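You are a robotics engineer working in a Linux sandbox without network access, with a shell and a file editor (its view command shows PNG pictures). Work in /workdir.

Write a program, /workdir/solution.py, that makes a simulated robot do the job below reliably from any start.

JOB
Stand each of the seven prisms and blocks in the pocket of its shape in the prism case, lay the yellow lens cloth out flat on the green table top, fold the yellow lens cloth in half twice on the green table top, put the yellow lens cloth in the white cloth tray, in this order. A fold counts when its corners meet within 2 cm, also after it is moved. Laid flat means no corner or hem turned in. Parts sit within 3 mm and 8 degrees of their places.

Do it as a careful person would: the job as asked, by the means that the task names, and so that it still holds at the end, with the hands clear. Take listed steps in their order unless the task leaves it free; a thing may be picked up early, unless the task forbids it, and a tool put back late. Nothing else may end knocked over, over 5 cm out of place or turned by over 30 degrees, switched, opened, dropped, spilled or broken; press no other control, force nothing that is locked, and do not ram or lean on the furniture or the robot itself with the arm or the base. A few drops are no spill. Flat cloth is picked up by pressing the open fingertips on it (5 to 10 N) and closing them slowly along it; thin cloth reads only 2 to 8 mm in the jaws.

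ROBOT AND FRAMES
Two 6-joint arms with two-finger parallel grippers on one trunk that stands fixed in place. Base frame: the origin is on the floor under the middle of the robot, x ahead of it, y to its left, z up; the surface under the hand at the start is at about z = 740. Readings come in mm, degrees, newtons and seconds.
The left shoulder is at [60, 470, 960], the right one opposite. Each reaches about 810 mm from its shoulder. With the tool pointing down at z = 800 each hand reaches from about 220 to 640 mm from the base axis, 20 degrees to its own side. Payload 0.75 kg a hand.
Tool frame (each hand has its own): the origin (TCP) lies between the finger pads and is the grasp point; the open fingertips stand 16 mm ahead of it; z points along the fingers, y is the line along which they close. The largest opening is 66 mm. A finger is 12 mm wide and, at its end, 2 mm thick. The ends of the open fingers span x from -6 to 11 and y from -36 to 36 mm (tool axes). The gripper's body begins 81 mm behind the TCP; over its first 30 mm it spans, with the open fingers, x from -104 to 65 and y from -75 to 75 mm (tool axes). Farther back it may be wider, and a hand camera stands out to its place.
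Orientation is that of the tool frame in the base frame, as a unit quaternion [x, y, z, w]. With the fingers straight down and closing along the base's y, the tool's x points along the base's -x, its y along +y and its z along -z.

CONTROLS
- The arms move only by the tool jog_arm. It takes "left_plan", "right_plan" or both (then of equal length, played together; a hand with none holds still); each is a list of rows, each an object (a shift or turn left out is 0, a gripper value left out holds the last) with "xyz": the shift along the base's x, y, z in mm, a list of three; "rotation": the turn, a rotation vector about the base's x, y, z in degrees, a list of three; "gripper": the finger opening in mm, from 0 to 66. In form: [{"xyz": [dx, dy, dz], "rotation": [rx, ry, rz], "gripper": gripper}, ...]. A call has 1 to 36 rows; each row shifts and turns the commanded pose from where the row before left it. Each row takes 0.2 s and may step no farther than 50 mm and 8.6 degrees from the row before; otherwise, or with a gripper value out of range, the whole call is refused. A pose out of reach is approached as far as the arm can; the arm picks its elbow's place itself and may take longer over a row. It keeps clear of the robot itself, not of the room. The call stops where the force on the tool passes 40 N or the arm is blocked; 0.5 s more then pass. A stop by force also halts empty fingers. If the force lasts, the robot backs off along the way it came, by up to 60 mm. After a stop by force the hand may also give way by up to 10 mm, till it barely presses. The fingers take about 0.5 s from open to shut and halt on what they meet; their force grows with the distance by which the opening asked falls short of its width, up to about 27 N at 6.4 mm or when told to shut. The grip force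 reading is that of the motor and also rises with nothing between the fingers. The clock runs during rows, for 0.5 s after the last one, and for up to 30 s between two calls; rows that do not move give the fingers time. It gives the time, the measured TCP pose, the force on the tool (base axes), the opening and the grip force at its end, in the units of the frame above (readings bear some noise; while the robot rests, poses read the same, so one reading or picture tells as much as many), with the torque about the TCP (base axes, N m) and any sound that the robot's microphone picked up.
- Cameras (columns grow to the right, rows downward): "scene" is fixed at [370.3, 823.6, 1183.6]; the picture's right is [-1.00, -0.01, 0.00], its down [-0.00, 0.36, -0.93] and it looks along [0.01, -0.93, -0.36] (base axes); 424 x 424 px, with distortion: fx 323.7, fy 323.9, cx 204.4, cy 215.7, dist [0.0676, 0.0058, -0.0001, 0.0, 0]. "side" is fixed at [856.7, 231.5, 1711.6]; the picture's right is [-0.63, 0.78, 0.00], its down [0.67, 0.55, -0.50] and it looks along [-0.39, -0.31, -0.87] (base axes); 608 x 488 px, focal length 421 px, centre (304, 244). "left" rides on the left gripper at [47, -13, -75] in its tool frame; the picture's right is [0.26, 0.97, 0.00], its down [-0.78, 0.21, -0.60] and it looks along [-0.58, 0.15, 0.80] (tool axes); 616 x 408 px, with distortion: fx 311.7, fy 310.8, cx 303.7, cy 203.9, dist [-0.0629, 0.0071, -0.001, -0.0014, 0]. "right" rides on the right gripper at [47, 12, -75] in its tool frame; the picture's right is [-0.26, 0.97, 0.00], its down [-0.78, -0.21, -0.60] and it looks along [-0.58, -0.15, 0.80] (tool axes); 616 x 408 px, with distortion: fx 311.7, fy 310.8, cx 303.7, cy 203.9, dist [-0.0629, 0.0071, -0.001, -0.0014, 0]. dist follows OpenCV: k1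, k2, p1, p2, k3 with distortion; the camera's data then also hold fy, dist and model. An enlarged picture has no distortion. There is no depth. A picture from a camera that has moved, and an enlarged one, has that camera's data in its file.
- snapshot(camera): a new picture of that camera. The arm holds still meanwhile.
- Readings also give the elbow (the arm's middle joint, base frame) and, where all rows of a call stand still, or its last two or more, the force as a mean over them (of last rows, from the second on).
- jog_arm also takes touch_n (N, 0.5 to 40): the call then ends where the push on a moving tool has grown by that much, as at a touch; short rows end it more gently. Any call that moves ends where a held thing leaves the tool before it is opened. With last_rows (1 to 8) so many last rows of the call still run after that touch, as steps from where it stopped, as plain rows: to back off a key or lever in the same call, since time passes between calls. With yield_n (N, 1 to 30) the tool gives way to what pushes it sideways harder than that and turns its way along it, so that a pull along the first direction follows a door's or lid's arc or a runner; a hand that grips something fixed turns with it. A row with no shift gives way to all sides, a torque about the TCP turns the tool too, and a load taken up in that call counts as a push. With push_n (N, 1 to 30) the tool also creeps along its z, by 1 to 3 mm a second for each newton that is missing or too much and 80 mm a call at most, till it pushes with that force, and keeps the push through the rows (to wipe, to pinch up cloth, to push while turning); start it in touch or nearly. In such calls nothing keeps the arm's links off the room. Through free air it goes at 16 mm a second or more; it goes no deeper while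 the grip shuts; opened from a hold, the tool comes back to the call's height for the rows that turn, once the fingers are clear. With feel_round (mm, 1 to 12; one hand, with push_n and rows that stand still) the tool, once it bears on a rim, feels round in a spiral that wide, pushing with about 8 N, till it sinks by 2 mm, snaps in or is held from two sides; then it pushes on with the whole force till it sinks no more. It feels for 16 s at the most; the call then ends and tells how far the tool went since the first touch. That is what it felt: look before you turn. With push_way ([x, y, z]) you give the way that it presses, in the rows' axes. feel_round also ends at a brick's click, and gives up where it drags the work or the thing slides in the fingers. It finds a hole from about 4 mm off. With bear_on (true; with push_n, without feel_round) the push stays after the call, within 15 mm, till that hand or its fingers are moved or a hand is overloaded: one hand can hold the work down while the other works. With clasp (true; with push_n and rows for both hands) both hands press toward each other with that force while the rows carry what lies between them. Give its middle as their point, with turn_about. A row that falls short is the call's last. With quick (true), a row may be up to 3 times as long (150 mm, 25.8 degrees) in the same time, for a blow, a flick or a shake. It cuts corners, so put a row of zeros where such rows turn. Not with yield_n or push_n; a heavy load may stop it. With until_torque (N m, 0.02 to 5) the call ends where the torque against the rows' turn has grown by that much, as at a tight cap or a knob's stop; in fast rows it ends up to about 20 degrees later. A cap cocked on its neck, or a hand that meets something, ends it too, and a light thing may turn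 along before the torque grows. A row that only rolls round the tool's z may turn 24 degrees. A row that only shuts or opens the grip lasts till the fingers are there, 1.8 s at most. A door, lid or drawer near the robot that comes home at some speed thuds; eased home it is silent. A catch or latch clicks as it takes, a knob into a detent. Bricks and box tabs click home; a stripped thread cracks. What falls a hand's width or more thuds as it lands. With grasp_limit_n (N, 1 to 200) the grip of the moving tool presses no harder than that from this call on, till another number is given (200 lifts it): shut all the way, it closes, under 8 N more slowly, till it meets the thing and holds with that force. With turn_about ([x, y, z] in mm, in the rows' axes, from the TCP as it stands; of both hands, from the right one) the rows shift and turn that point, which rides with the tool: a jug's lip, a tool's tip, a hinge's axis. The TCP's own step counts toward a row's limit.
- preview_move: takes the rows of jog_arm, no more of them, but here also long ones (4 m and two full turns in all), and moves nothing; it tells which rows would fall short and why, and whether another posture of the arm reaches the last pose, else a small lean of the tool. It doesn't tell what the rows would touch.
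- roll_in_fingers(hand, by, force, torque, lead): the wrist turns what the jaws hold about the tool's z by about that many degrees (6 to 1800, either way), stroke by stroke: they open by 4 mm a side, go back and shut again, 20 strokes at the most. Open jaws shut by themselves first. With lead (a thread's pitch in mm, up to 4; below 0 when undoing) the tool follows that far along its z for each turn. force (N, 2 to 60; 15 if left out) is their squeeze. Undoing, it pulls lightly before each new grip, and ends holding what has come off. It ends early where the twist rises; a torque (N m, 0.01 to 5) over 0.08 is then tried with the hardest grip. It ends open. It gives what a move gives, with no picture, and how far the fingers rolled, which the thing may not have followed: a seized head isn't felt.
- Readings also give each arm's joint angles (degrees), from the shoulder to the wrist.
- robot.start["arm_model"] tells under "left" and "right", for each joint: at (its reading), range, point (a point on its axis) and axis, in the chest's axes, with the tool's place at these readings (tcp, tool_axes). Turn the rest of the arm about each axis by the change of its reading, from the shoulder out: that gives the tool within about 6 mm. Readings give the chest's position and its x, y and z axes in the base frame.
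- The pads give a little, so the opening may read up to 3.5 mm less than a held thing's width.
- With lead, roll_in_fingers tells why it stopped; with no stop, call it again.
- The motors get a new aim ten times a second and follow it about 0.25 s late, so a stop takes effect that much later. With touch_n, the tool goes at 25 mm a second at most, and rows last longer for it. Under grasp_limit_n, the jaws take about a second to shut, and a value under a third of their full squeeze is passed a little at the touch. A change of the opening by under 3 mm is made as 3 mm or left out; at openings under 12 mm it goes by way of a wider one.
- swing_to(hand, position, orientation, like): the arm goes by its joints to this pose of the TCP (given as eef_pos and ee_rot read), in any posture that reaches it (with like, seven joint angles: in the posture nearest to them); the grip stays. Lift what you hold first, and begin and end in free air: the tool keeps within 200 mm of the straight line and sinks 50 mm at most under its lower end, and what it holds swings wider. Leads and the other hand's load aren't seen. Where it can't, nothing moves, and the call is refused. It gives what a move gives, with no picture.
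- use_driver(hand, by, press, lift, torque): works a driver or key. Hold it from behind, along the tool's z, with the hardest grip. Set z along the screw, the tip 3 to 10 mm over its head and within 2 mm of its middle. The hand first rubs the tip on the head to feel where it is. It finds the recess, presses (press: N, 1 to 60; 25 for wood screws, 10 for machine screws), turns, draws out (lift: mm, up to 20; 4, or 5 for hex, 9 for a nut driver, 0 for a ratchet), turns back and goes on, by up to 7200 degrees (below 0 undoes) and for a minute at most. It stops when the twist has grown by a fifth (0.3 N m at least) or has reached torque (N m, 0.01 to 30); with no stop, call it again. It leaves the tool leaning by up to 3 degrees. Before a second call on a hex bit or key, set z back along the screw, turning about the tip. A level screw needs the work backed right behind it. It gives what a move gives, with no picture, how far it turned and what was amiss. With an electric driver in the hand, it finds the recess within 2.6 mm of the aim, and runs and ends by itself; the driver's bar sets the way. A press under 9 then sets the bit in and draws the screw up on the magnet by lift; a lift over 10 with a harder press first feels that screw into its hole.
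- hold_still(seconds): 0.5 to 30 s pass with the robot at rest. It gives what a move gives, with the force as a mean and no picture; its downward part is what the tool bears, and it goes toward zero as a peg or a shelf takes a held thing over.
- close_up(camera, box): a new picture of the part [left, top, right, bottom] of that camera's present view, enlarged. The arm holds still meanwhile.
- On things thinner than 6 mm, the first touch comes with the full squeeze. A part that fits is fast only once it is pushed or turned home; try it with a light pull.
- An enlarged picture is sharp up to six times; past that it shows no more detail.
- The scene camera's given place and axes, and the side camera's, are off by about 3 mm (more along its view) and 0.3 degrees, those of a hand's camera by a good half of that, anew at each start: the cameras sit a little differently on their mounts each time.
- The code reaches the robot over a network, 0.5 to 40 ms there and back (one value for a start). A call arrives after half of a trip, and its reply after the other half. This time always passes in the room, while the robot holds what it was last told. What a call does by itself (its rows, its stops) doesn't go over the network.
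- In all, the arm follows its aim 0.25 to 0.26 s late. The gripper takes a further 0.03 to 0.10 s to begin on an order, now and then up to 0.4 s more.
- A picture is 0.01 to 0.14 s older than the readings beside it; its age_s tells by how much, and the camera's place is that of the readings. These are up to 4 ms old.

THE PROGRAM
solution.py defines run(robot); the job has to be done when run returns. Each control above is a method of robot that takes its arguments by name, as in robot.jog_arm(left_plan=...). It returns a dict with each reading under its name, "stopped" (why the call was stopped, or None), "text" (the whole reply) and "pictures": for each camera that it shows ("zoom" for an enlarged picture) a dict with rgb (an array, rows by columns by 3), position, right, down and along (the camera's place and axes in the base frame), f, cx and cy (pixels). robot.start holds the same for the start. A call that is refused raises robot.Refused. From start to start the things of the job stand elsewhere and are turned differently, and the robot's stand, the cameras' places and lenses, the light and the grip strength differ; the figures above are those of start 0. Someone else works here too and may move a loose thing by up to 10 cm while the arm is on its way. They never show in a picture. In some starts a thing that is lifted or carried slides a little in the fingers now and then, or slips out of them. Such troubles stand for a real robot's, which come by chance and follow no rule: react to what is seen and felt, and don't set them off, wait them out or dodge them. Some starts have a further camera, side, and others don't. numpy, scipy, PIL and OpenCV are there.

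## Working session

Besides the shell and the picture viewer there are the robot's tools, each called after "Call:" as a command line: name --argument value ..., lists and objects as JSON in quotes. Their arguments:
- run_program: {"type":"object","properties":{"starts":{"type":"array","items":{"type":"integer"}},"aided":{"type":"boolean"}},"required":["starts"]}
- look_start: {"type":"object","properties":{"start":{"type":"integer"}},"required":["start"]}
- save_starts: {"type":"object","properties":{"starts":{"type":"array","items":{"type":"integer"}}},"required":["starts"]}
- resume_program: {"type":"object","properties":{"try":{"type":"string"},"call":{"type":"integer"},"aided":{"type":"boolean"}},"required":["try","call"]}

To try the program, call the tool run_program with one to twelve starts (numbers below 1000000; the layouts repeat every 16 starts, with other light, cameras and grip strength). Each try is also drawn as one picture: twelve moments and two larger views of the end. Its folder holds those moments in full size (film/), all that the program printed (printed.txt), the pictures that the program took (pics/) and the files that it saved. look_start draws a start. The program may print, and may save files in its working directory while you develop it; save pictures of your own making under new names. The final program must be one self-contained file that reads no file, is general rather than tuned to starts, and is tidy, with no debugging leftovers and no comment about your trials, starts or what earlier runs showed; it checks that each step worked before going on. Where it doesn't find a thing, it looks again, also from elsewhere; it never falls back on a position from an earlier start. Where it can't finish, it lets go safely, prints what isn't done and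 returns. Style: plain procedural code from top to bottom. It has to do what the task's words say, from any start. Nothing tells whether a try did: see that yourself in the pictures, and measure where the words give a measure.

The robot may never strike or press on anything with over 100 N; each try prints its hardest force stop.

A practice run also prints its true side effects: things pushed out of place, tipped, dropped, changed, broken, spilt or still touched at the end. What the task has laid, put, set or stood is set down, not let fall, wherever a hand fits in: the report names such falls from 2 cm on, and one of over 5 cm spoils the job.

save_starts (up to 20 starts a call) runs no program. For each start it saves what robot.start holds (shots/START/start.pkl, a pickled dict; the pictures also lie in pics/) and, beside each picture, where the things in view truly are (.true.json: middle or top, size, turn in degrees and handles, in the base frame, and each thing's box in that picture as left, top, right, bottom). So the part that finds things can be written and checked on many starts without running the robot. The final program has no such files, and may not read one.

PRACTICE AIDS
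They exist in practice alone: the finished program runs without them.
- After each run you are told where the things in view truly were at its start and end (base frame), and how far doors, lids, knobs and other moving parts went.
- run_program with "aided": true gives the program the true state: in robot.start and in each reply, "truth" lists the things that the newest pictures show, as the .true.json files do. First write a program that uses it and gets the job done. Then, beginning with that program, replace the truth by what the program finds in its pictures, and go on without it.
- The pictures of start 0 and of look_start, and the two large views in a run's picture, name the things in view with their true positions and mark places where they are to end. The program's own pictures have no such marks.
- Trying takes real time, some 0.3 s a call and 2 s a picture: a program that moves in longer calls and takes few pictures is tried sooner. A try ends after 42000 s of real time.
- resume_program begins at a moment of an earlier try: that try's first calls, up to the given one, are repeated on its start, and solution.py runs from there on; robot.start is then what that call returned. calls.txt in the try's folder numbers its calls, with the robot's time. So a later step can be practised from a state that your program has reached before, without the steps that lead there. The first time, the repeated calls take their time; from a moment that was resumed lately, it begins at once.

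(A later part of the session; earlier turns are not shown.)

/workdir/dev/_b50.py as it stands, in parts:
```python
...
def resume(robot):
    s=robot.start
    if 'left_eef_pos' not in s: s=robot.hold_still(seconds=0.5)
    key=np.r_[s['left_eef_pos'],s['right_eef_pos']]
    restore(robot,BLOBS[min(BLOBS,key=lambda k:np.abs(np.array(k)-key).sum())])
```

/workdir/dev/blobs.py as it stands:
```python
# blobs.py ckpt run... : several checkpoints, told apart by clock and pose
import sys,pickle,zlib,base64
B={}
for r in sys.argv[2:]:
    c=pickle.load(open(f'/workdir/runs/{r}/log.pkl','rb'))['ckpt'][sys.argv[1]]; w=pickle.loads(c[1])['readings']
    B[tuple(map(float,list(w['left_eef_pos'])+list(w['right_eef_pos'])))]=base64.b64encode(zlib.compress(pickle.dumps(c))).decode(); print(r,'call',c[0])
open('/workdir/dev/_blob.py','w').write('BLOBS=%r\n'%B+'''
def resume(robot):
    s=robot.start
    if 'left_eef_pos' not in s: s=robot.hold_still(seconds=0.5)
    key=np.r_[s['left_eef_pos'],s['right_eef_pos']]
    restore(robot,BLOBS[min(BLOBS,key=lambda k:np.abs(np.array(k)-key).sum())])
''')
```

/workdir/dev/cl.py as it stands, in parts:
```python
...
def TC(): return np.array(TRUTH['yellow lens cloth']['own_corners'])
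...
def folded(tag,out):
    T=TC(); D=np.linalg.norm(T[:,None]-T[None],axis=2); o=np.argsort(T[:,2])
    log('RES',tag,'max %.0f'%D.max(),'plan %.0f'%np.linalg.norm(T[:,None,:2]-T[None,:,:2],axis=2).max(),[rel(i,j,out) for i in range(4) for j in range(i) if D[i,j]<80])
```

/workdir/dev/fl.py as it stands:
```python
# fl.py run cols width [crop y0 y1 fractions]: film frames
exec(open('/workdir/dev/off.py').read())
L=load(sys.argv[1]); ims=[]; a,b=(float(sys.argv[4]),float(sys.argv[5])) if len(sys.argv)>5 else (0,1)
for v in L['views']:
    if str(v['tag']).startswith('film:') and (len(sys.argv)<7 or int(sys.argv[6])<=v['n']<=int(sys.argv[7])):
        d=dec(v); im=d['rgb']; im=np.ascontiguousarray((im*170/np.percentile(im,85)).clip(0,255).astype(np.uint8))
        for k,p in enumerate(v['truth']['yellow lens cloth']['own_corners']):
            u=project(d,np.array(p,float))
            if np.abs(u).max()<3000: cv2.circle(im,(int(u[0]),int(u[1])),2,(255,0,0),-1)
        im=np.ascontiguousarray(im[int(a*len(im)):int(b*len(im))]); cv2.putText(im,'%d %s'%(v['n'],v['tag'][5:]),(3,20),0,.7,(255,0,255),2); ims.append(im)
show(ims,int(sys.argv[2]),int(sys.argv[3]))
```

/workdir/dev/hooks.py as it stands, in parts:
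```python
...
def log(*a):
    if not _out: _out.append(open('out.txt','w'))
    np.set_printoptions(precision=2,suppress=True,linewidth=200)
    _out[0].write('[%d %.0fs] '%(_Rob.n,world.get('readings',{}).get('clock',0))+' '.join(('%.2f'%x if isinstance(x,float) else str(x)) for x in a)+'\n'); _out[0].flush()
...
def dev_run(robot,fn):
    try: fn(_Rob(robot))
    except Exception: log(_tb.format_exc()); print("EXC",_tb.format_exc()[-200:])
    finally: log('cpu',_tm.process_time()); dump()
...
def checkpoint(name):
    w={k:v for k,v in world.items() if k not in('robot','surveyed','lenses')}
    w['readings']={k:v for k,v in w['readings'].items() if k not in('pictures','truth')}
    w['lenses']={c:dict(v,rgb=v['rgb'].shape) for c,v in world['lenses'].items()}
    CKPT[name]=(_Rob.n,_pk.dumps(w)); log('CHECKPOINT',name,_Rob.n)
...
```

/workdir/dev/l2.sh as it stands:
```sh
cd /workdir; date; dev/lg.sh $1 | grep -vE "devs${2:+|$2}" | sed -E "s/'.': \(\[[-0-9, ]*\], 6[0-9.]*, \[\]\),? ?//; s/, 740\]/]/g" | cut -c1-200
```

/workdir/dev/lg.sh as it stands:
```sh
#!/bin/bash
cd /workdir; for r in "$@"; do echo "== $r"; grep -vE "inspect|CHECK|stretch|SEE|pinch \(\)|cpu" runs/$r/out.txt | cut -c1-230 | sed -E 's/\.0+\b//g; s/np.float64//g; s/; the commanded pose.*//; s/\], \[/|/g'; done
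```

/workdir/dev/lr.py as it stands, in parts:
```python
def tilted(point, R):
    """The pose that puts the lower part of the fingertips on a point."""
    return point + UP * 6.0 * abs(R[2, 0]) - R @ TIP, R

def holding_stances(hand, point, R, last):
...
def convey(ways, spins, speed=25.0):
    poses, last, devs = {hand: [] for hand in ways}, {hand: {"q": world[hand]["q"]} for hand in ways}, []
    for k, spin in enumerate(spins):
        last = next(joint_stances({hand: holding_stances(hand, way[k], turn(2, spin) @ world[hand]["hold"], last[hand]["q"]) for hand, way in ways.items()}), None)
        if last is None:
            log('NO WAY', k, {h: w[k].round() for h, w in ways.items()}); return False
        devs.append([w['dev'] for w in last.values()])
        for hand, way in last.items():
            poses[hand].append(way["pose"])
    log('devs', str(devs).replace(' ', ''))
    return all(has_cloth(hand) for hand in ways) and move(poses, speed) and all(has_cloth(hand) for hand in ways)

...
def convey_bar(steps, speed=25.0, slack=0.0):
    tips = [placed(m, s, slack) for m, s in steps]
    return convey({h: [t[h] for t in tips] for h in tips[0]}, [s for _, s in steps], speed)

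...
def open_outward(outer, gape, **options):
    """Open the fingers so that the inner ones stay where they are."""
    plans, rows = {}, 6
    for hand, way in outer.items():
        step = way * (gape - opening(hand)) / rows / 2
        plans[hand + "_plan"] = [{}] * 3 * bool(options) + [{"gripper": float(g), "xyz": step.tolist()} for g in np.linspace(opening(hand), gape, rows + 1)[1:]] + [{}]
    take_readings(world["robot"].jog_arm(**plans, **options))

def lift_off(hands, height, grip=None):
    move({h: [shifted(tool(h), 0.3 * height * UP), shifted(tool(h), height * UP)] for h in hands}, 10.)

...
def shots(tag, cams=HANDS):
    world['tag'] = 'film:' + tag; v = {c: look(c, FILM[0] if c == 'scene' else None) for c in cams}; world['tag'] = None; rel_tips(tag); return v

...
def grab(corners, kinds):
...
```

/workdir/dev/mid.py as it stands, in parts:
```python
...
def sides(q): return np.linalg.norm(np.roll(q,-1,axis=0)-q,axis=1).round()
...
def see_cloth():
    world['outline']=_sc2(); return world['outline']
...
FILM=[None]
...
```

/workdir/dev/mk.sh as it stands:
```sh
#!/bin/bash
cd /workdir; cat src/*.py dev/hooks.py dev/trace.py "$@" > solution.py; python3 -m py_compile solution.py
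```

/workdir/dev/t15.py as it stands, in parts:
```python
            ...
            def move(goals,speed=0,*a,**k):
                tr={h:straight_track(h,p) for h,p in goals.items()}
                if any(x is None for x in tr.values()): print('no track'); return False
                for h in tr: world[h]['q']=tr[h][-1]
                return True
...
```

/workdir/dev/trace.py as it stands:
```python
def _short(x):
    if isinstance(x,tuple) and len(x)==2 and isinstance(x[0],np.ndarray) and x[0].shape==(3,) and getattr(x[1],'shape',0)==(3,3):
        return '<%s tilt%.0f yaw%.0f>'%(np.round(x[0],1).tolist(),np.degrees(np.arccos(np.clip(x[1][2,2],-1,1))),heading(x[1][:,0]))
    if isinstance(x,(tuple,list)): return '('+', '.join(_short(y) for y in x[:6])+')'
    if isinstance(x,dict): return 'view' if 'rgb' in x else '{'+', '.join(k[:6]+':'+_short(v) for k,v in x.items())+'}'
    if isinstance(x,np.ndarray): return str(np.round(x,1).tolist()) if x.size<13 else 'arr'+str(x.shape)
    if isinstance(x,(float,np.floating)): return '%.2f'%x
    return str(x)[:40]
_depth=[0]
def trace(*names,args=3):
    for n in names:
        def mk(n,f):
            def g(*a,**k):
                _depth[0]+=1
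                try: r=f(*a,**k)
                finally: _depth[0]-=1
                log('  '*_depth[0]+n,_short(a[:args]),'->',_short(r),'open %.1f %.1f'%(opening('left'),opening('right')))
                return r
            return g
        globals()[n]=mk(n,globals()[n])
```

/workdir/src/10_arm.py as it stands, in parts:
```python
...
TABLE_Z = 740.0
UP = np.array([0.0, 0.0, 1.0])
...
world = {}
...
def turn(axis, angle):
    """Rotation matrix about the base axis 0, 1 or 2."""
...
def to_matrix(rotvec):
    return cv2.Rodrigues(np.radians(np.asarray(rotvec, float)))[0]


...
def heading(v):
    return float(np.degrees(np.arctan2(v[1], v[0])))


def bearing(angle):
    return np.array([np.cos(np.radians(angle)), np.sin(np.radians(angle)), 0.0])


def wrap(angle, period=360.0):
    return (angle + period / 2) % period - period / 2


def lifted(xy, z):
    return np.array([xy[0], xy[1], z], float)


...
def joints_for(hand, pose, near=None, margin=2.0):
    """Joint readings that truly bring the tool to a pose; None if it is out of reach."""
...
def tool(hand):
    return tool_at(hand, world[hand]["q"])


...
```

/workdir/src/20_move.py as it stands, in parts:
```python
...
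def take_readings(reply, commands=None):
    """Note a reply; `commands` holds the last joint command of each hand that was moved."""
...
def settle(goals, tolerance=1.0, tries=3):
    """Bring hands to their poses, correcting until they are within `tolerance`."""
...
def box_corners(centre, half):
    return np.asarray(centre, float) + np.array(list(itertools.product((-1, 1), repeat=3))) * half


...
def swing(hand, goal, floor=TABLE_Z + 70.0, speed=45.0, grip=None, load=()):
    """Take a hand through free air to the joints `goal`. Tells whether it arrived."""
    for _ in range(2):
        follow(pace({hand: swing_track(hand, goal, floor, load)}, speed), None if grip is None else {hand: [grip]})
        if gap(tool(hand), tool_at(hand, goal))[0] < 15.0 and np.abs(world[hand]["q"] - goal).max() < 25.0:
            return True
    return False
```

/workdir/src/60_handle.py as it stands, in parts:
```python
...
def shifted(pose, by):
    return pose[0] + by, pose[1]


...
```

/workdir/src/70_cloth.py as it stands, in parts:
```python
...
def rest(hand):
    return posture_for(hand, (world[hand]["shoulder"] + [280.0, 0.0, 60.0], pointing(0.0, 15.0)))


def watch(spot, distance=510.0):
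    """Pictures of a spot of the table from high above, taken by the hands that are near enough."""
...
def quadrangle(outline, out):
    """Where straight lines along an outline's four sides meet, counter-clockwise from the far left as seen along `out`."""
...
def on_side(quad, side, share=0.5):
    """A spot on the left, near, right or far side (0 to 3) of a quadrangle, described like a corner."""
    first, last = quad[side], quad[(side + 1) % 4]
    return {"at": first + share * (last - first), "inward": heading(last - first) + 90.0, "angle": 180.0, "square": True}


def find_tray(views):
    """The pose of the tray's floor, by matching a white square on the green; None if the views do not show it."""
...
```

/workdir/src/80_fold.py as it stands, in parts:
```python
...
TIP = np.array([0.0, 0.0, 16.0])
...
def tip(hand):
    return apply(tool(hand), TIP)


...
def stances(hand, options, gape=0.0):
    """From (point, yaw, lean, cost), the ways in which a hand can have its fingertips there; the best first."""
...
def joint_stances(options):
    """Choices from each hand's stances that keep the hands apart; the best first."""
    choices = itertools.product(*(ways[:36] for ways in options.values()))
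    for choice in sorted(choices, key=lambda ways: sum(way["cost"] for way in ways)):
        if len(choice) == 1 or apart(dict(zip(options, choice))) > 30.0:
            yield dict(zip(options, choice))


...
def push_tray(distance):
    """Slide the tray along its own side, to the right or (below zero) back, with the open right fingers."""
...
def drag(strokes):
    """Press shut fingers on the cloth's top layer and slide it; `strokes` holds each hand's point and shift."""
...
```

```bash
cd /workdir; python3 - <<'E'
import re
s=open('dev/lr.py').read()
s=s.replace('''    for k, spin in enumerate(spins):
        last = next(joint_stances({hand: holding_stances(hand, way[k], turn(2, spin) @ world[hand]["hold"], last[hand]["q"])''','''    for k, spin in enumerate(spins):
        spin = spin if np.ndim(spin) else turn(2, spin)
        last = next(joint_stances({hand: holding_stances(hand, way[k], spin @ world[hand]["hold"], last[hand]["q"])''')
s=s.replace('''    return point + UP * 6.0 * abs(R[2, 0]) - R @ TIP, R''','''    return point + UP * (6.0 * abs(R[2, 0]) + 3.0 * abs(R[2, 1])) - R @ TIP, R''')
open('dev/lr.py','w').write(s)
E
cat > dev/e50.py <<'E'
def classic(q, side, shares, plies, roll=40., top=90., low=12., ahead=0., cams=('scene',)):
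    spots = {h: on_side(q, side, s) for h, s in shares.items()}; hands = list(spots); cams = tuple(hands) + cams
    chosen = grab(spots, {h: plies for h in hands})
    if chosen is None: return False
    shots('pinched', cams); log(TC().round().astype(int).tolist())
    out = bearing(spots[hands[0]]['inward']); axis = np.cross(UP, out); ways = {}
    for h, s in shares.items():
        first = world[h]['pin']; inset = (first - lifted(spots[h]['at'], TABLE_Z)) @ out
        last = lifted(on_side(q, (side + 2) % 4, 1 - s)['at'], TABLE_Z) - (inset - ahead) * out
        ways[h] = [lifted(first + t * (last - first), TABLE_Z + z) for t, z in ((.06, .25 * top), (.22, .65 * top), (.45, top), (.6, top), (.8, .62 * top), (.94, .3 * top), (1., low))]
    turns = [to_matrix(axis * roll * t) for t in (0, .1, .4, .6, .85, 1, 1)]
    for a, b in ((0, 2), (2, 4), (4, 7)):
        if not convey({h: w[a:b] for h, w in ways.items()}, turns[a:b], 18.): return False
        shots('step%d' % b, cams); log(TC().round().astype(int).tolist())
    settle({h: tilted(ways[h][-1], tool(h)[1]) for h in hands}, 1.5, 2)
    back = {h: -tool(h)[1][:, 1] * np.sign(tool(h)[1][:, 1] @ out) for h in hands}
    open_outward(back, 40.); shots('opened', cams); folded('opened', heading(out))
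    move({h: [shifted(tool(h), 25 * out + 3 * UP), shifted(tool(h), 50 * out + 25 * UP)] for h in hands}, 10.); shots('away', cams); folded('away', heading(out))
    lift_off(hands, 40.)
    return True
def main(robot):
    resume(robot); q=quadrangle(see_cloth(),0.); log(q.round().tolist(), TC().round().tolist())
    FILM[0]=box_corners([400,0,790],[120,100,60])
    classic(q,2,dict(right=.42),2)
    world['cloth']=np.array([400.,70,740]); q=quadrangle(see_cloth(),0.); log(sides(q)); folded('end',90.); checkpoint('fold2')
def run(robot): dev_run(robot,main)
E
dev/mk.sh dev/_b50.py dev/cl.py dev/mid.py dev/lr.py dev/e50.py
```

```text
(no output)
```

Call:
resume_program --try "050_start37" --call 127 --aided true

```text
start 37: the program ran to its end; ended at 241 s after 33 calls; force stops 0; side effects: optics tray was pushed out of place; picture: runs/058_start37/film.png
truly, at the start (base frame, mm): prism case middle [575.0, 342.0, 749.0], turned 96.0 degrees; triangular prism middle [302.0, 299.0, 761.0], turned -60.0 degrees; half round block middle [307.0, 475.0, 761.0], turned -98.0 degrees; right angle prism middle [348.0, 543.0, 758.0], turned 105.0 degrees; oblong block middle [300.0, 366.0, 761.0], turned -161.0 degrees; round rod lens middle [375.0, 251.0, 753.0], turned -180.0 degrees; splitter cube middle [413.0, 430.0, 758.0], turned -81.0 degrees; trapezoid prism middle [366.0, 344.0, 761.0], turned -5.0 degrees; yellow lens cloth middle [595.0, -212.0, 760.0], its own corners [[570.0, -127.0, 741.0], [598.0, -208.0, 740.0], [661.0, -331.0, 741.0], [571.0, -242.0, 765.0]], 19% lying open; green table top top [635.0, 350.0, 740.0], turned -90.0 degrees; white cloth tray inside top [394.0, -195.0, 743.0], turned -98.0 degrees; black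 pad middle [335.0, 400.0, 743.0], turned -90.0 degrees; white cloth tray middle [394.0, -195.0, 752.0], turned -98.0 degrees
truly, at the end (base frame, mm): prism case middle [575.0, 342.0, 749.0], turned 96.0 degrees; triangular prism middle [302.0, 299.0, 761.0], turned -60.0 degrees; half round block middle [307.0, 475.0, 761.0], turned -98.0 degrees; right angle prism middle [348.0, 543.0, 758.0], turned 105.0 degrees; oblong block middle [300.0, 366.0, 761.0], turned -161.0 degrees; round rod lens middle [375.0, 251.0, 753.0], turned -180.0 degrees; splitter cube middle [413.0, 430.0, 758.0], turned -81.0 degrees; trapezoid prism middle [366.0, 344.0, 761.0], turned -5.0 degrees; yellow lens cloth middle [409.0, 79.0, 745.0], its own corners [[464.0, 54.0, 745.0], [473.0, 164.0, 741.0], [478.0, 158.0, 745.0], [466.0, 64.0, 766.0]], 27% lying open; green table top top [635.0, 350.0, 740.0], turned -90.0 degrees; white cloth tray inside top [376.0, -301.0, 743.0], turned -99.0 degrees
```

```bash
cd /workdir; R=$(ls runs | tail -1); dev/l2.sh $R; python3 dev/fl.py $R 4 450 0 1
```

```text
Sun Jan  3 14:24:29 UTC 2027
== 058_start37
[130 211s] [[470, 148|326, 157|311, -136|455, -136]] [[466, -138, 741|475, 150, 741|482, 142, 746|465, -129, 750]]
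[138 225s] PINCH r 2 16 off 0 lean 0 ang 180 k3 d93 z9 used open 3.40
[138 225s] pins {'right': [42, -5, 0]}
[140 225s]   tips pinched {'r': ([377, -94, 739], 3.4, [])}
[140 225s] [[456, -135, 741|474, 156, 741|481, 148, 746|454, -120, 761]]
[143 228s]   tips step2 {'r': ([374, -52, 791], 2.9, [(0, [44, -45, -27])])}
[143 228s] [[418, -97, 764|475, 159, 741|482, 150, 746|437, -100, 793]]
[146 230s]   tips step4 {'r': ([381, 28, 828], 2.9, [(0, [39, -45, -21])])}
[146 230s] [[420, -17, 807|475, 159, 741|482, 150, 746|441, -19, 829]]
[149 232s]   tips step7 {'r': ([385, 110, 753], 3.1, [])}
[149 232s] [[433, 54, 744|478, 162, 741|485, 155, 745|438, 53, 768]]
[154 236s]   tips opened {'r': ([385, 95, 753], 39.5, [])}
[154 236s] RES opened max 111 plan 110 ['2/1: -6 -5 +4', '3/0: +10 -3 +21']
[156 236s]   tips away {'r': ([385, 95, 753], 39.5, [])}
[156 236s] RES away max 111 plan 110 ['2/1: -6 -5 +4', '3/0: +10 -3 +21']
[160 241s] [140. 145. 153. 149.]
[160 241s] RES end max 110 plan 110 ['2/1: -6 -5 +4', '3/0: +10 -2 +21']
```

View /workdir/v/a.png

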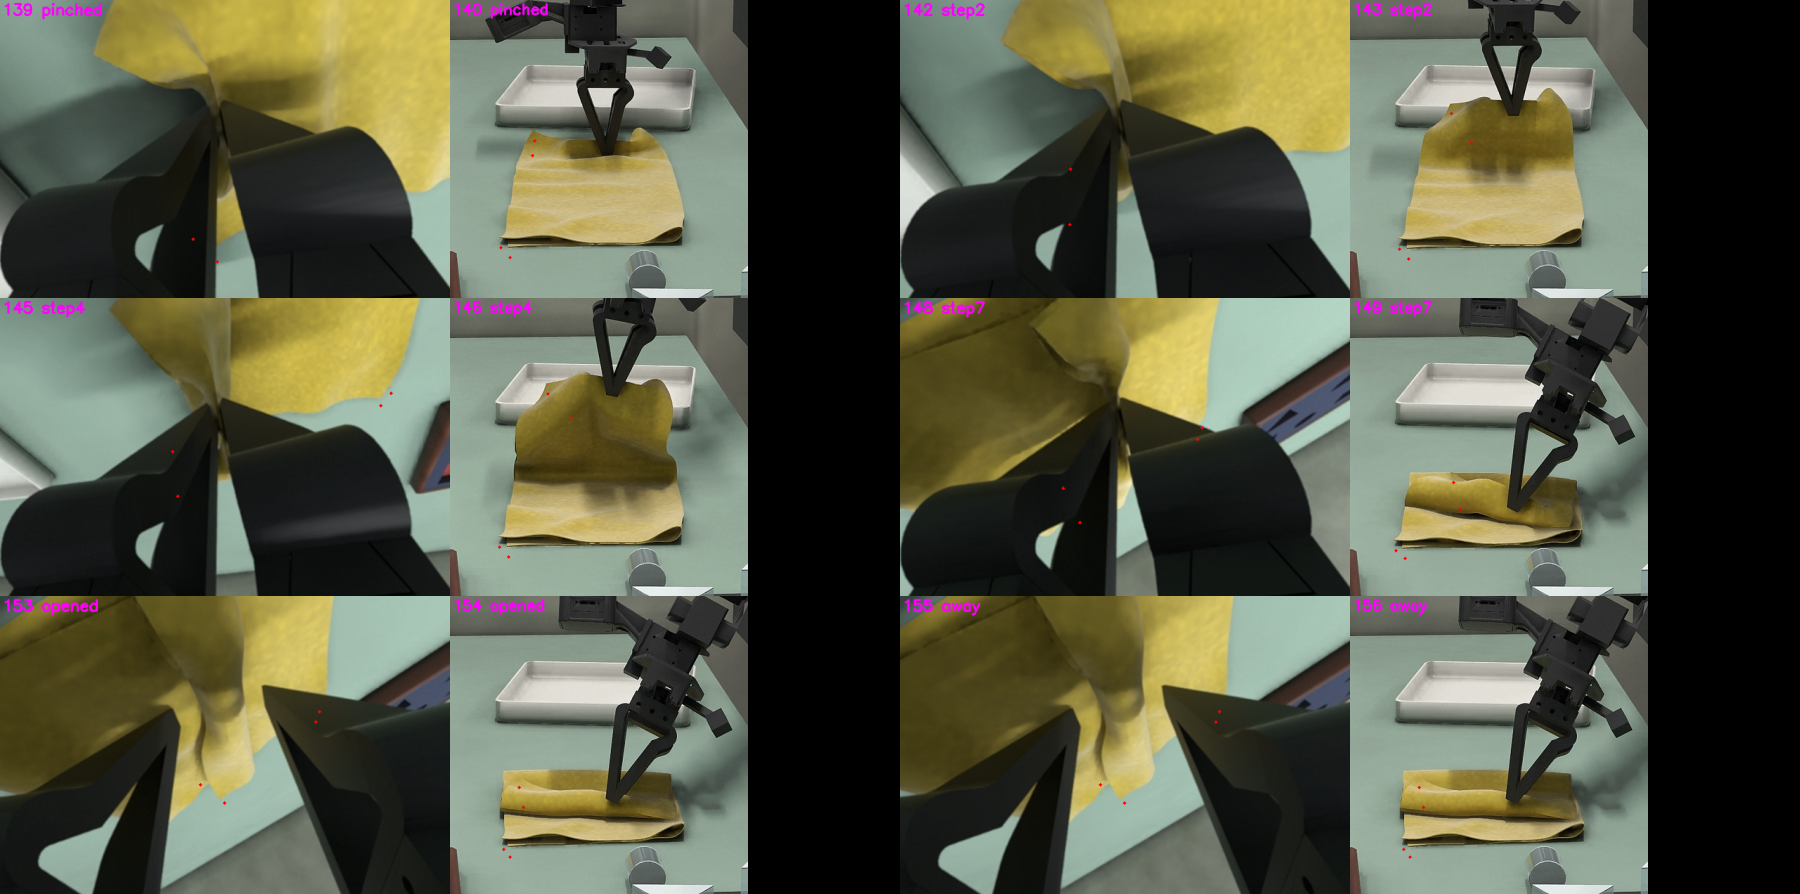

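```bash
cd /workdir; cat >> dev/lr.py <<'E'

def dab(hand, points, yaw, force=7., gape=0.):
    """Press the fingertips on points, one after the other."""
    for n, p in enumerate(points):
        p = lifted(p, TABLE_Z)
        ways = stances(hand, [(p, y, lean, 0.) for y in (yaw, yaw + 180) for lean in (-15, 0, 15, 30, 40)], gape)
        if not ways: log('no dab', p); continue
        w = ways[0]; pose = w['pose']
        if n == 0 or np.abs(w['q'] - world[hand]['q']).max() > 50: swing(hand, joints_for(hand, shifted(pose, 40 * UP), w['q'], .5), grip=gape)
        move({hand: [shifted(pose, 26 * UP), shifted(pose, 14 * UP)]}, 20.); move({hand: [shifted(pose, 0 * UP)]}, 6.)
        take_readings(world['robot'].jog_arm(push_n=force, push_way=[0, 0, -1], **{hand + '_plan': [{}] * 4}))
        log('dab', p.round(), tip(hand).round(1), world['readings'][hand + '_force'])
        move({hand: [shifted(tool(hand), 28 * UP)]}, 15.)
def one_reverse(hand, q, side, share, plies, end, out, cams=('scene',), length=295.):
    spot = on_side(q, side, share); cams = cams + (hand,)
    chosen = grab({hand: spot}, {hand: plies})
    if chosen is None: return False
    first = world[hand]['pin']; inset = (first - lifted(spot['at'], TABLE_Z)) @ bearing(spot['inward']); hang = length - inset
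    spin = wrap(heading(out) - spot['inward'])
    way = [end + hang * (u * out + z * UP) + 7 * UP for u, z in ((-.12, 1.03), (.07, .9), (.33, .68), (.55, .45), (.34, .37), (.18, .21))]
    rise = [(lifted(first + t * (way[0] - first), TABLE_Z + z * (way[0][2] - TABLE_Z)), t * spin) for t, z in ((0., .12), (.05, .4), (.3, .7), (.7, .92))]
    steps = rise + [(p, spin) for p in way]
    for a, b in ((0, 3), (3, 5), (5, 6), (6, 8), (8, 10)):
        if not convey_bar(steps[a:b]): return False
        shots('step%d' % b, cams); log(TC().round().astype(int).tolist())
    return True
E
cat > dev/e51.py <<'E'
def main(robot):
    resume(robot); q=quadrangle(see_cloth(),0.); log(q.round().tolist(), TC().round().tolist())
    FILM[0]=box_corners([390,60,760],[90,100,20]); shots('before',('scene',))
    inward=bearing(on_side(q,1)['inward'])[:2]
    dab('left',[on_side(q,1,s)['at']+4*inward for s in (.04,.19,.34,.5)],0.); swing('left',rest('left'))
    dab('right',[on_side(q,1,s)['at']+4*inward for s in (.66,.81,.96)],0.); swing('right',rest('right'))
    shots('after',('scene',))
    q=quadrangle(see_cloth(),0.); log(q.round().tolist(), TC().round().tolist()); checkpoint('creased')
    FILM[0]=box_corners([400,0,860],[120,100,130])
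    one_reverse('right',q,2,.6,2,np.array([400.,-90,740]),bearing(90.))
def run(robot): dev_run(robot,main)
E
dev/mk.sh dev/_b50.py dev/cl.py dev/mid.py dev/lr.py dev/e51.py
```

```text
(no output)
```

Call:
resume_program --try "050_start37" --call 127 --aided true

```text
start 37: the program ran to its end; ended at 292 s after 62 calls; force stops 0; side effects: optics tray was pushed out of place; lens cloth is still touched; picture: runs/059_start37/film.png
truly, at the start (base frame, mm): prism case middle [575.0, 342.0, 749.0], turned 96.0 degrees; triangular prism middle [302.0, 299.0, 761.0], turned -60.0 degrees; half round block middle [307.0, 475.0, 761.0], turned -98.0 degrees; right angle prism middle [348.0, 543.0, 758.0], turned 105.0 degrees; oblong block middle [300.0, 366.0, 761.0], turned -161.0 degrees; round rod lens middle [375.0, 251.0, 753.0], turned -180.0 degrees; splitter cube middle [413.0, 430.0, 758.0], turned -81.0 degrees; trapezoid prism middle [366.0, 344.0, 761.0], turned -5.0 degrees; yellow lens cloth middle [595.0, -212.0, 760.0], its own corners [[570.0, -127.0, 741.0], [598.0, -208.0, 740.0], [661.0, -331.0, 741.0], [571.0, -242.0, 765.0]], 19% lying open; green table top top [635.0, 350.0, 740.0], turned -90.0 degrees; white cloth tray inside top [394.0, -195.0, 743.0], turned -98.0 degrees; black pad middle [335.0, 400.0, 743.0], turned -90.0 degrees; white cloth tray middle [394.0, -195.0, 752.0], turned -98.0 degrees
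truly, at the end (base frame, mm): prism case middle [575.0, 342.0, 749.0], turned 96.0 degrees; triangular prism middle [302.0, 299.0, 761.0], turned -60.0 degrees; half round block middle [307.0, 475.0, 761.0], turned -98.0 degrees; right angle prism middle [348.0, 543.0, 758.0], turned 105.0 degrees; oblong block middle [300.0, 366.0, 761.0], turned -161.0 degrees; round rod lens middle [375.0, 251.0, 753.0], turned -180.0 degrees; splitter cube middle [413.0, 430.0, 758.0], turned -81.0 degrees; trapezoid prism middle [366.0, 344.0, 761.0], turned -5.0 degrees; yellow lens cloth middle [405.0, -27.0, 759.0], its own corners [[438.0, -69.0, 792.0], [454.0, -125.0, 741.0], [478.0, -113.0, 741.0], [450.0, -66.0, 818.0]], 27% lying open; green table top top [635.0, 350.0, 740.0], turned -90.0 degrees; white cloth tray inside top [376.0, -301.0, 743.0], turned -99.0 degrees; white cloth tray middle [376.0, -301.0, 752.0], turned -99.0 degrees; black pad middle [335.0, 400.0, 743.0], turned -90.0 degrees
```

```bash
cd /workdir; R=$(ls runs | tail -1); dev/l2.sh $R; python3 dev/fl.py $R 4 450 0 1
```

```text
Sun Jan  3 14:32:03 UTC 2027
== 059_start37
[130 211s] [[469, 147|326, 157|311, -136|455, -135]] [[466, -138, 741|475, 150, 741|482, 142, 746|465, -129, 750]]
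[131 211s]   tips before {'r': ([277, -155, 1127], 65.7, [])}
[135 218s] dab [329. 145. 740.] [331.7 142.7 741. ] [-6.2, 7.2, 12.2]
[139 224s] dab [327. 101. 740.] [328.1  99.1 740.8] [-4.5, 8.8, 12.2]
[143 230s] dab [325.  57. 740.] [330.2  52.6 743.2] [-5.9, 8.7, 12.7]
[147 235s] dab [322.  10. 740.] [328.    4.3 743.5] [-4.8, 10.2, 11.9]
[153 248s] dab [320. -37. 740.] [322.9 -38.1 742. ] [-5.4, -10.2, 11.1]
[157 253s] dab [318. -81. 740.] [319.4 -78.1 739.5] [-6.7, -9.8, 12.2]
[161 259s] dab [ 316. -125.  740.] [ 315.1 -126.5  739.5] [-6.6, -8, 11.2]
[164 264s]   tips after {'l': ([344, 472, 1002], 0, []), 'r': ([345, -471, 1006], 0, [])}
[167 267s] [[468, 150|324, 154|314, -135|457, -139]] [[465, -141, 741|474, 152, 741|478, 146, 745|464, -132, 750]]
[174 281s] PINCH r 2 16 off 0 lean 0 ang 180 k3 d64 z9 used open 4.20
[174 281s] pins {'right': [41, -8, 0]}
[177 283s]   tips step3 {'r': ([400, -104, 922], 3.4, [(0, [40, -27, -11]), (3, [51, -18, 20])])}
[177 283s] [[440, -131, 911|474, 34, 741|478, 29, 746|451, -122, 942]]
[180 285s]   tips step5 {'r': ([401, -120, 1011], 3.4, [(0, [42, -27, -8]), (3, [51, -15, 22])])}
[180 285s] [[443, -147, 1003|453, -154, 744|475, -137, 751|452, -135, 1033]]
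[183 287s]   tips step6 {'r': ([401, -72, 980], 3.4, [(0, [40, -27, -9]), (3, [51, -16, 21])])}
[183 287s] [[441, -99, 971|462, -143, 741|473, -97, 741|452, -88, 1001]]
[186 290s]   tips step8 {'r': ([402, 51, 865], 3.4, [(0, [42, -25, -10]), (3, [49, -22, 21])])}
[186 290s] [[444, 26, 855|454, -125, 741|478, -113, 741|451, 29, 886]]
[189 292s]   tips step10 {'r': ([401, -42, 803], 3.4, [(0, [37, -27, -11]), (3, [49, -24, 15])])}
[189 292s] [[438, -69, 792|454, -125, 741|478, -113, 741|450, -66, 818]]
```

View /workdir/v/a.png

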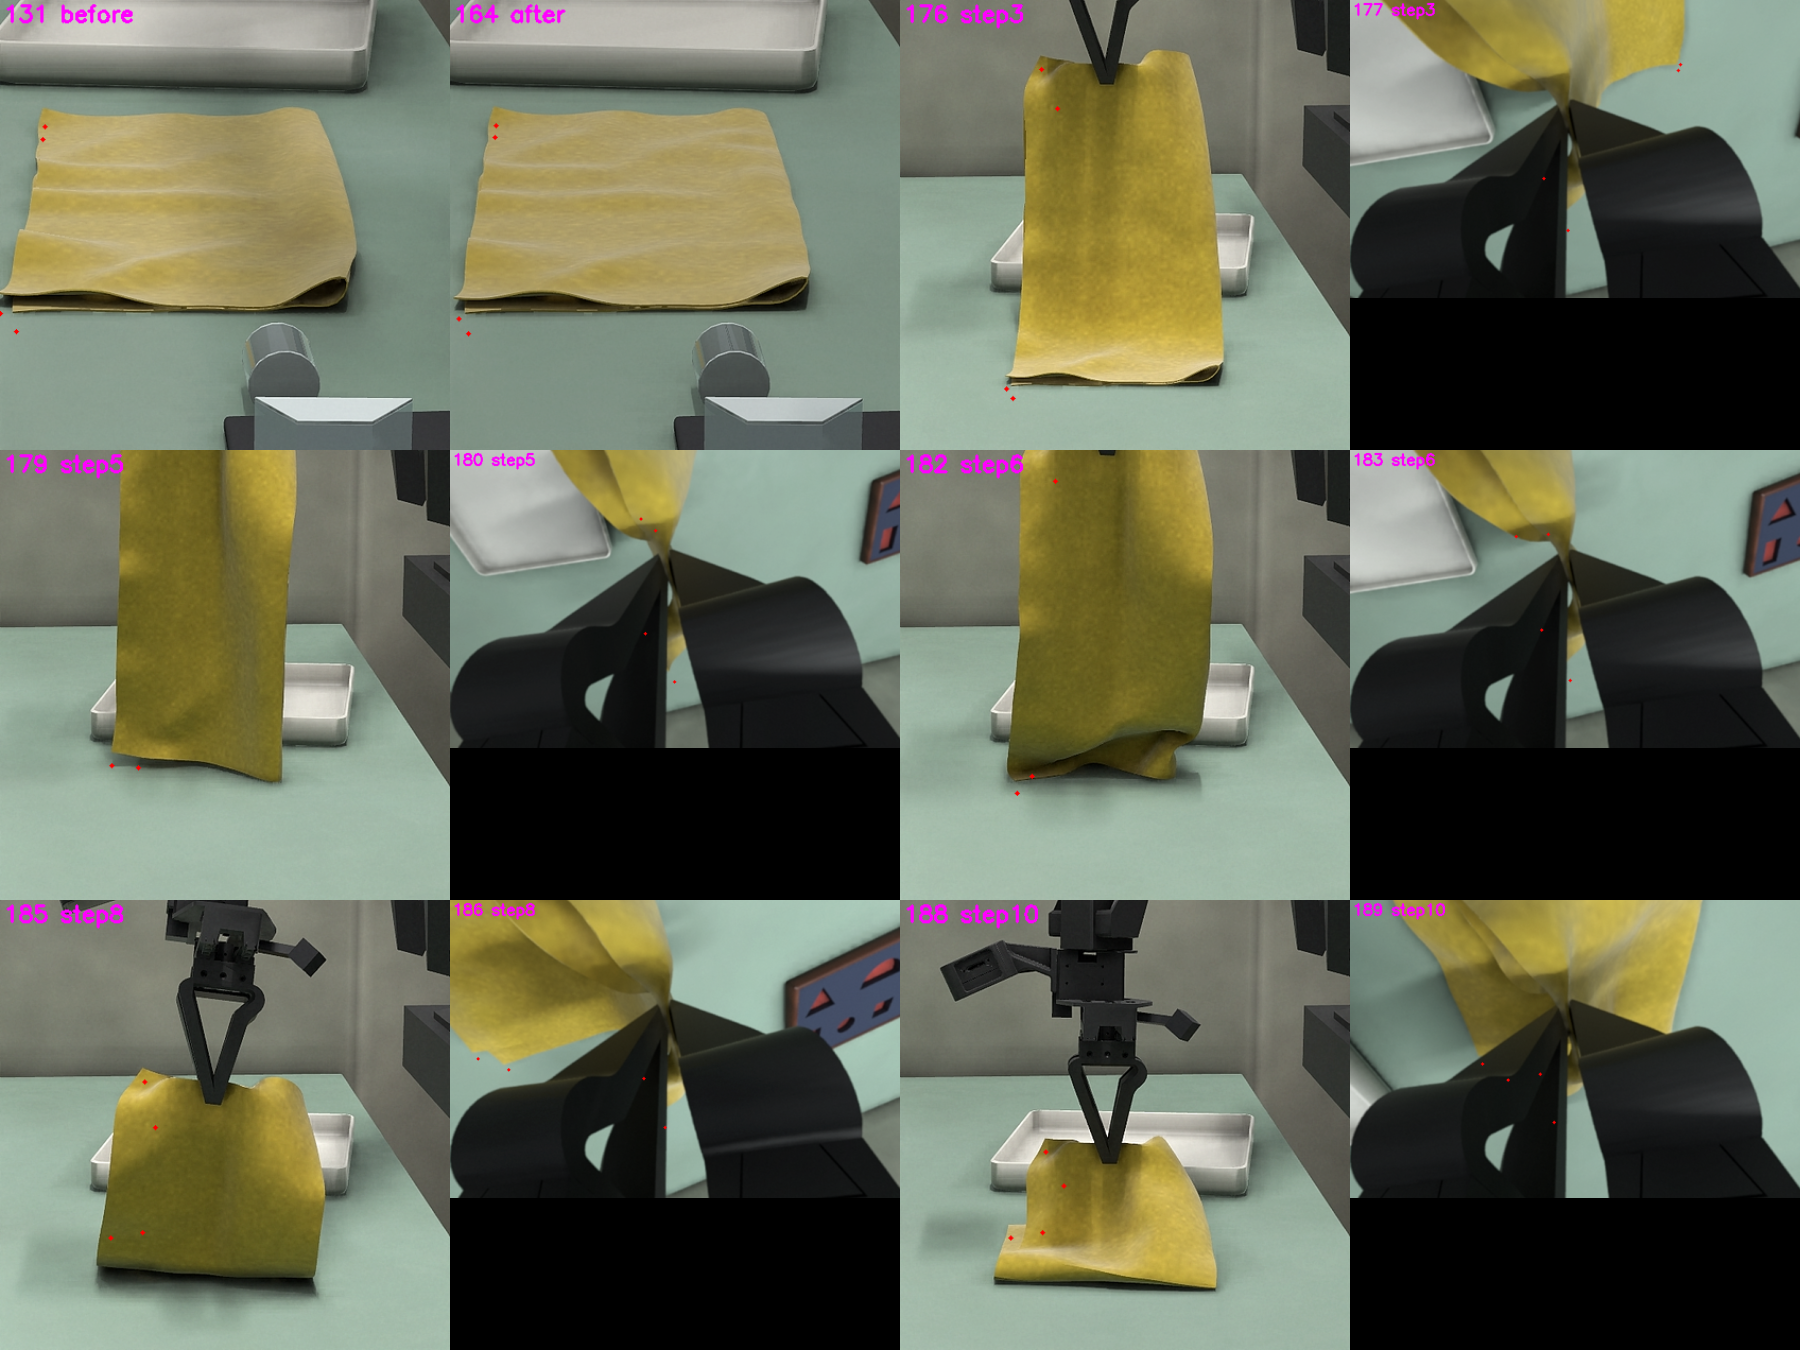

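```bash
cd /workdir; python3 dev/blobs.py creased 059_start37; cp dev/_blob.py dev/_b59.py
python3 - <<'E'
s=open('/workdir/dev/e50.py').read()
open('/workdir/dev/cf.py','w').write(s[:s.index('def main')])
E
cat > dev/e52.py <<'E'
def main(robot):
    resume(robot); swing('left',rest('left')); push_tray(150.); world['tray']=find_tray(watch(world['tray'][0]-150*world['tray'][1][:,1]))
    swing('left',rest('left'))
    drag(dict(right=(np.array([390.,-110,740]),np.array([10.,-150,0]))))
    world['cloth']=np.array([400.,-140,740]); q=quadrangle(see_cloth(),0.); log(q.round().tolist(), TC().round().tolist()); checkpoint('ready')
    FILM[0]=box_corners([400,-140,790],[120,100,60])
    classic(q,0,dict(right=.42),2,roll=50.,low=20.)
    world['cloth']=np.array([400.,-200,740]); q=quadrangle(see_cloth(),0.); log(sides(q)); folded('end',-90.); checkpoint('fold2')
def run(robot): dev_run(robot,main)
E
sed -i 's/^    log(.devs.*/    log("devs", str(devs).replace(" ", ""))/' dev/lr.py
dev/mk.sh dev/_b59.py dev/cl.py dev/mid.py dev/lr.py dev/cf.py dev/e52.py
```

```text
059_start37 call 167
```

Call:
resume_program --try "059_start37" --call 167 --aided true

```text
start 37: the program ran to its end; ended at 290 s after 7 calls; force stops 0; side effects: optics tray was pushed out of place; picture: runs/060_start37/film.png
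truly, at the start (base frame, mm): prism case middle [575.0, 342.0, 749.0], turned 96.0 degrees; triangular prism middle [302.0, 299.0, 761.0], turned -60.0 degrees; half round block middle [307.0, 475.0, 761.0], turned -98.0 degrees; right angle prism middle [348.0, 543.0, 758.0], turned 105.0 degrees; oblong block middle [300.0, 366.0, 761.0], turned -161.0 degrees; round rod lens middle [375.0, 251.0, 753.0], turned -180.0 degrees; splitter cube middle [413.0, 430.0, 758.0], turned -81.0 degrees; trapezoid prism middle [366.0, 344.0, 761.0], turned -5.0 degrees; yellow lens cloth middle [595.0, -212.0, 760.0], its own corners [[570.0, -127.0, 741.0], [598.0, -208.0, 740.0], [661.0, -331.0, 741.0], [571.0, -242.0, 765.0]], 19% lying open; green table top top [635.0, 350.0, 740.0], turned -90.0 degrees; white cloth tray inside top [394.0, -195.0, 743.0], turned -98.0 degrees; black pad middle [335.0, 400.0, 743.0], turned -90.0 degrees; white cloth tray middle [394.0, -195.0, 752.0], turned -98.0 degrees
truly, at the end (base frame, mm): prism case middle [575.0, 342.0, 749.0], turned 96.0 degrees; triangular prism middle [302.0, 299.0, 761.0], turned -60.0 degrees; half round block middle [307.0, 475.0, 761.0], turned -98.0 degrees; right angle prism middle [348.0, 543.0, 758.0], turned 105.0 degrees; oblong block middle [300.0, 366.0, 761.0], turned -161.0 degrees; round rod lens middle [375.0, 251.0, 753.0], turned -180.0 degrees; splitter cube middle [413.0, 430.0, 758.0], turned -81.0 degrees; trapezoid prism middle [366.0, 344.0, 761.0], turned -5.0 degrees; yellow lens cloth middle [401.0, 8.0, 742.0], its own corners [[465.0, -141.0, 741.0], [474.0, 152.0, 741.0], [478.0, 146.0, 745.0], [464.0, -132.0, 750.0]], 50% lying open; green table top top [635.0, 350.0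, 740.0], turned -90.0 degrees; white cloth tray inside top [356.0, -446.0, 743.0], turned -99.0 degrees; white cloth tray middle [356.0, -446.0, 752.0], turned -99.0 degrees; black pad middle [335.0, 400.0, 743.0], turned -90.0 degrees
EXC ^^^
  File "solution.py", line 77, in apply
    return np.asarray(points, float) @ pose[1].T + pose[0]
                                       ~~~~^^^
TypeError: 'NoneType' object is not subscriptable
```

```bash
cd /workdir; R=$(ls runs | tail -1); dev/lg.sh $R | cut -c1-170; python3 dev/fl.py $R 4 450 0 1
```

```text
== 060_start37
[172 284s] push_tray () -> True open 65.7 59.6
[174 290s] Traceback (most recent call last):
  File "solution.py", line 2215, in dev_run
    try: fn(_Rob(robot))
         ~~^^^^^^^^^^^^^
  File "solution.py", line 2570, in main
    drag(dict(right=(np.array([390.,-110,740]),np.array([10.,-150,0]))))
    ~~~~^^^^^^^^^^^^^^^^^^^^^^^^^^^^^^^^^^^^^^^^^^^^^^^^^^^^^^^^^^^^^^^^
  File "solution.py", line 2002, in drag
    options = {hand: stances(hand, [(point, heading(point - world[hand]["shoulder"]) + off, lean, 0.1 * abs(off))
                     ~~~~~~~^^^^^^^^^^^^^^^^^^^^^^^^^^^^^^^^^^^^^^^^^^^^^^^^^^^^^^^^^^^^^^^^^^^^^^^^^^^^^^^^^^^^^
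                                    for off in (-40, -20, 0, 20, 40) for lean in (0, 15, 30, 40)])
                                    ^^^^^^^^^^^^^^^^^^^^^^^^^^^^^^^^^^^^^^^^^^^^^^^^^^^^^^^^^^^^^^
  File "solution.py", line 1687, in stances
    ways, points = [], things()
                       ~~~~~~^^
  File "solution.py", line 1682, in things
    return np.concatenate([apply(world["tray"], rim + z * UP) for z in (8, TRAY_HEIGHT - 3)] + [obstacles(None)])
                           ~~~~~^^^^^^^^^^^^^^^^^^^^^^^^^^^^^
  File "solution.py", line 77, in apply
    return np.asarray(points, float) @ pose[1].T + pose[0]
                                       ~~~~^^^
TypeError: 'NoneType' object is not subscriptable
Traceback (most recent call last):
  File "/workdir/dev/fl.py", line 11, in <module>
    show(ims,int(sys.argv[2]),int(sys.argv[3]))
    ~~~~^^^^^^^^^^^^^^^^^^^^^^^^^^^^^^^^^^^^^^^
  File "<string>", line 13, in show
IndexError: list index out of range
```

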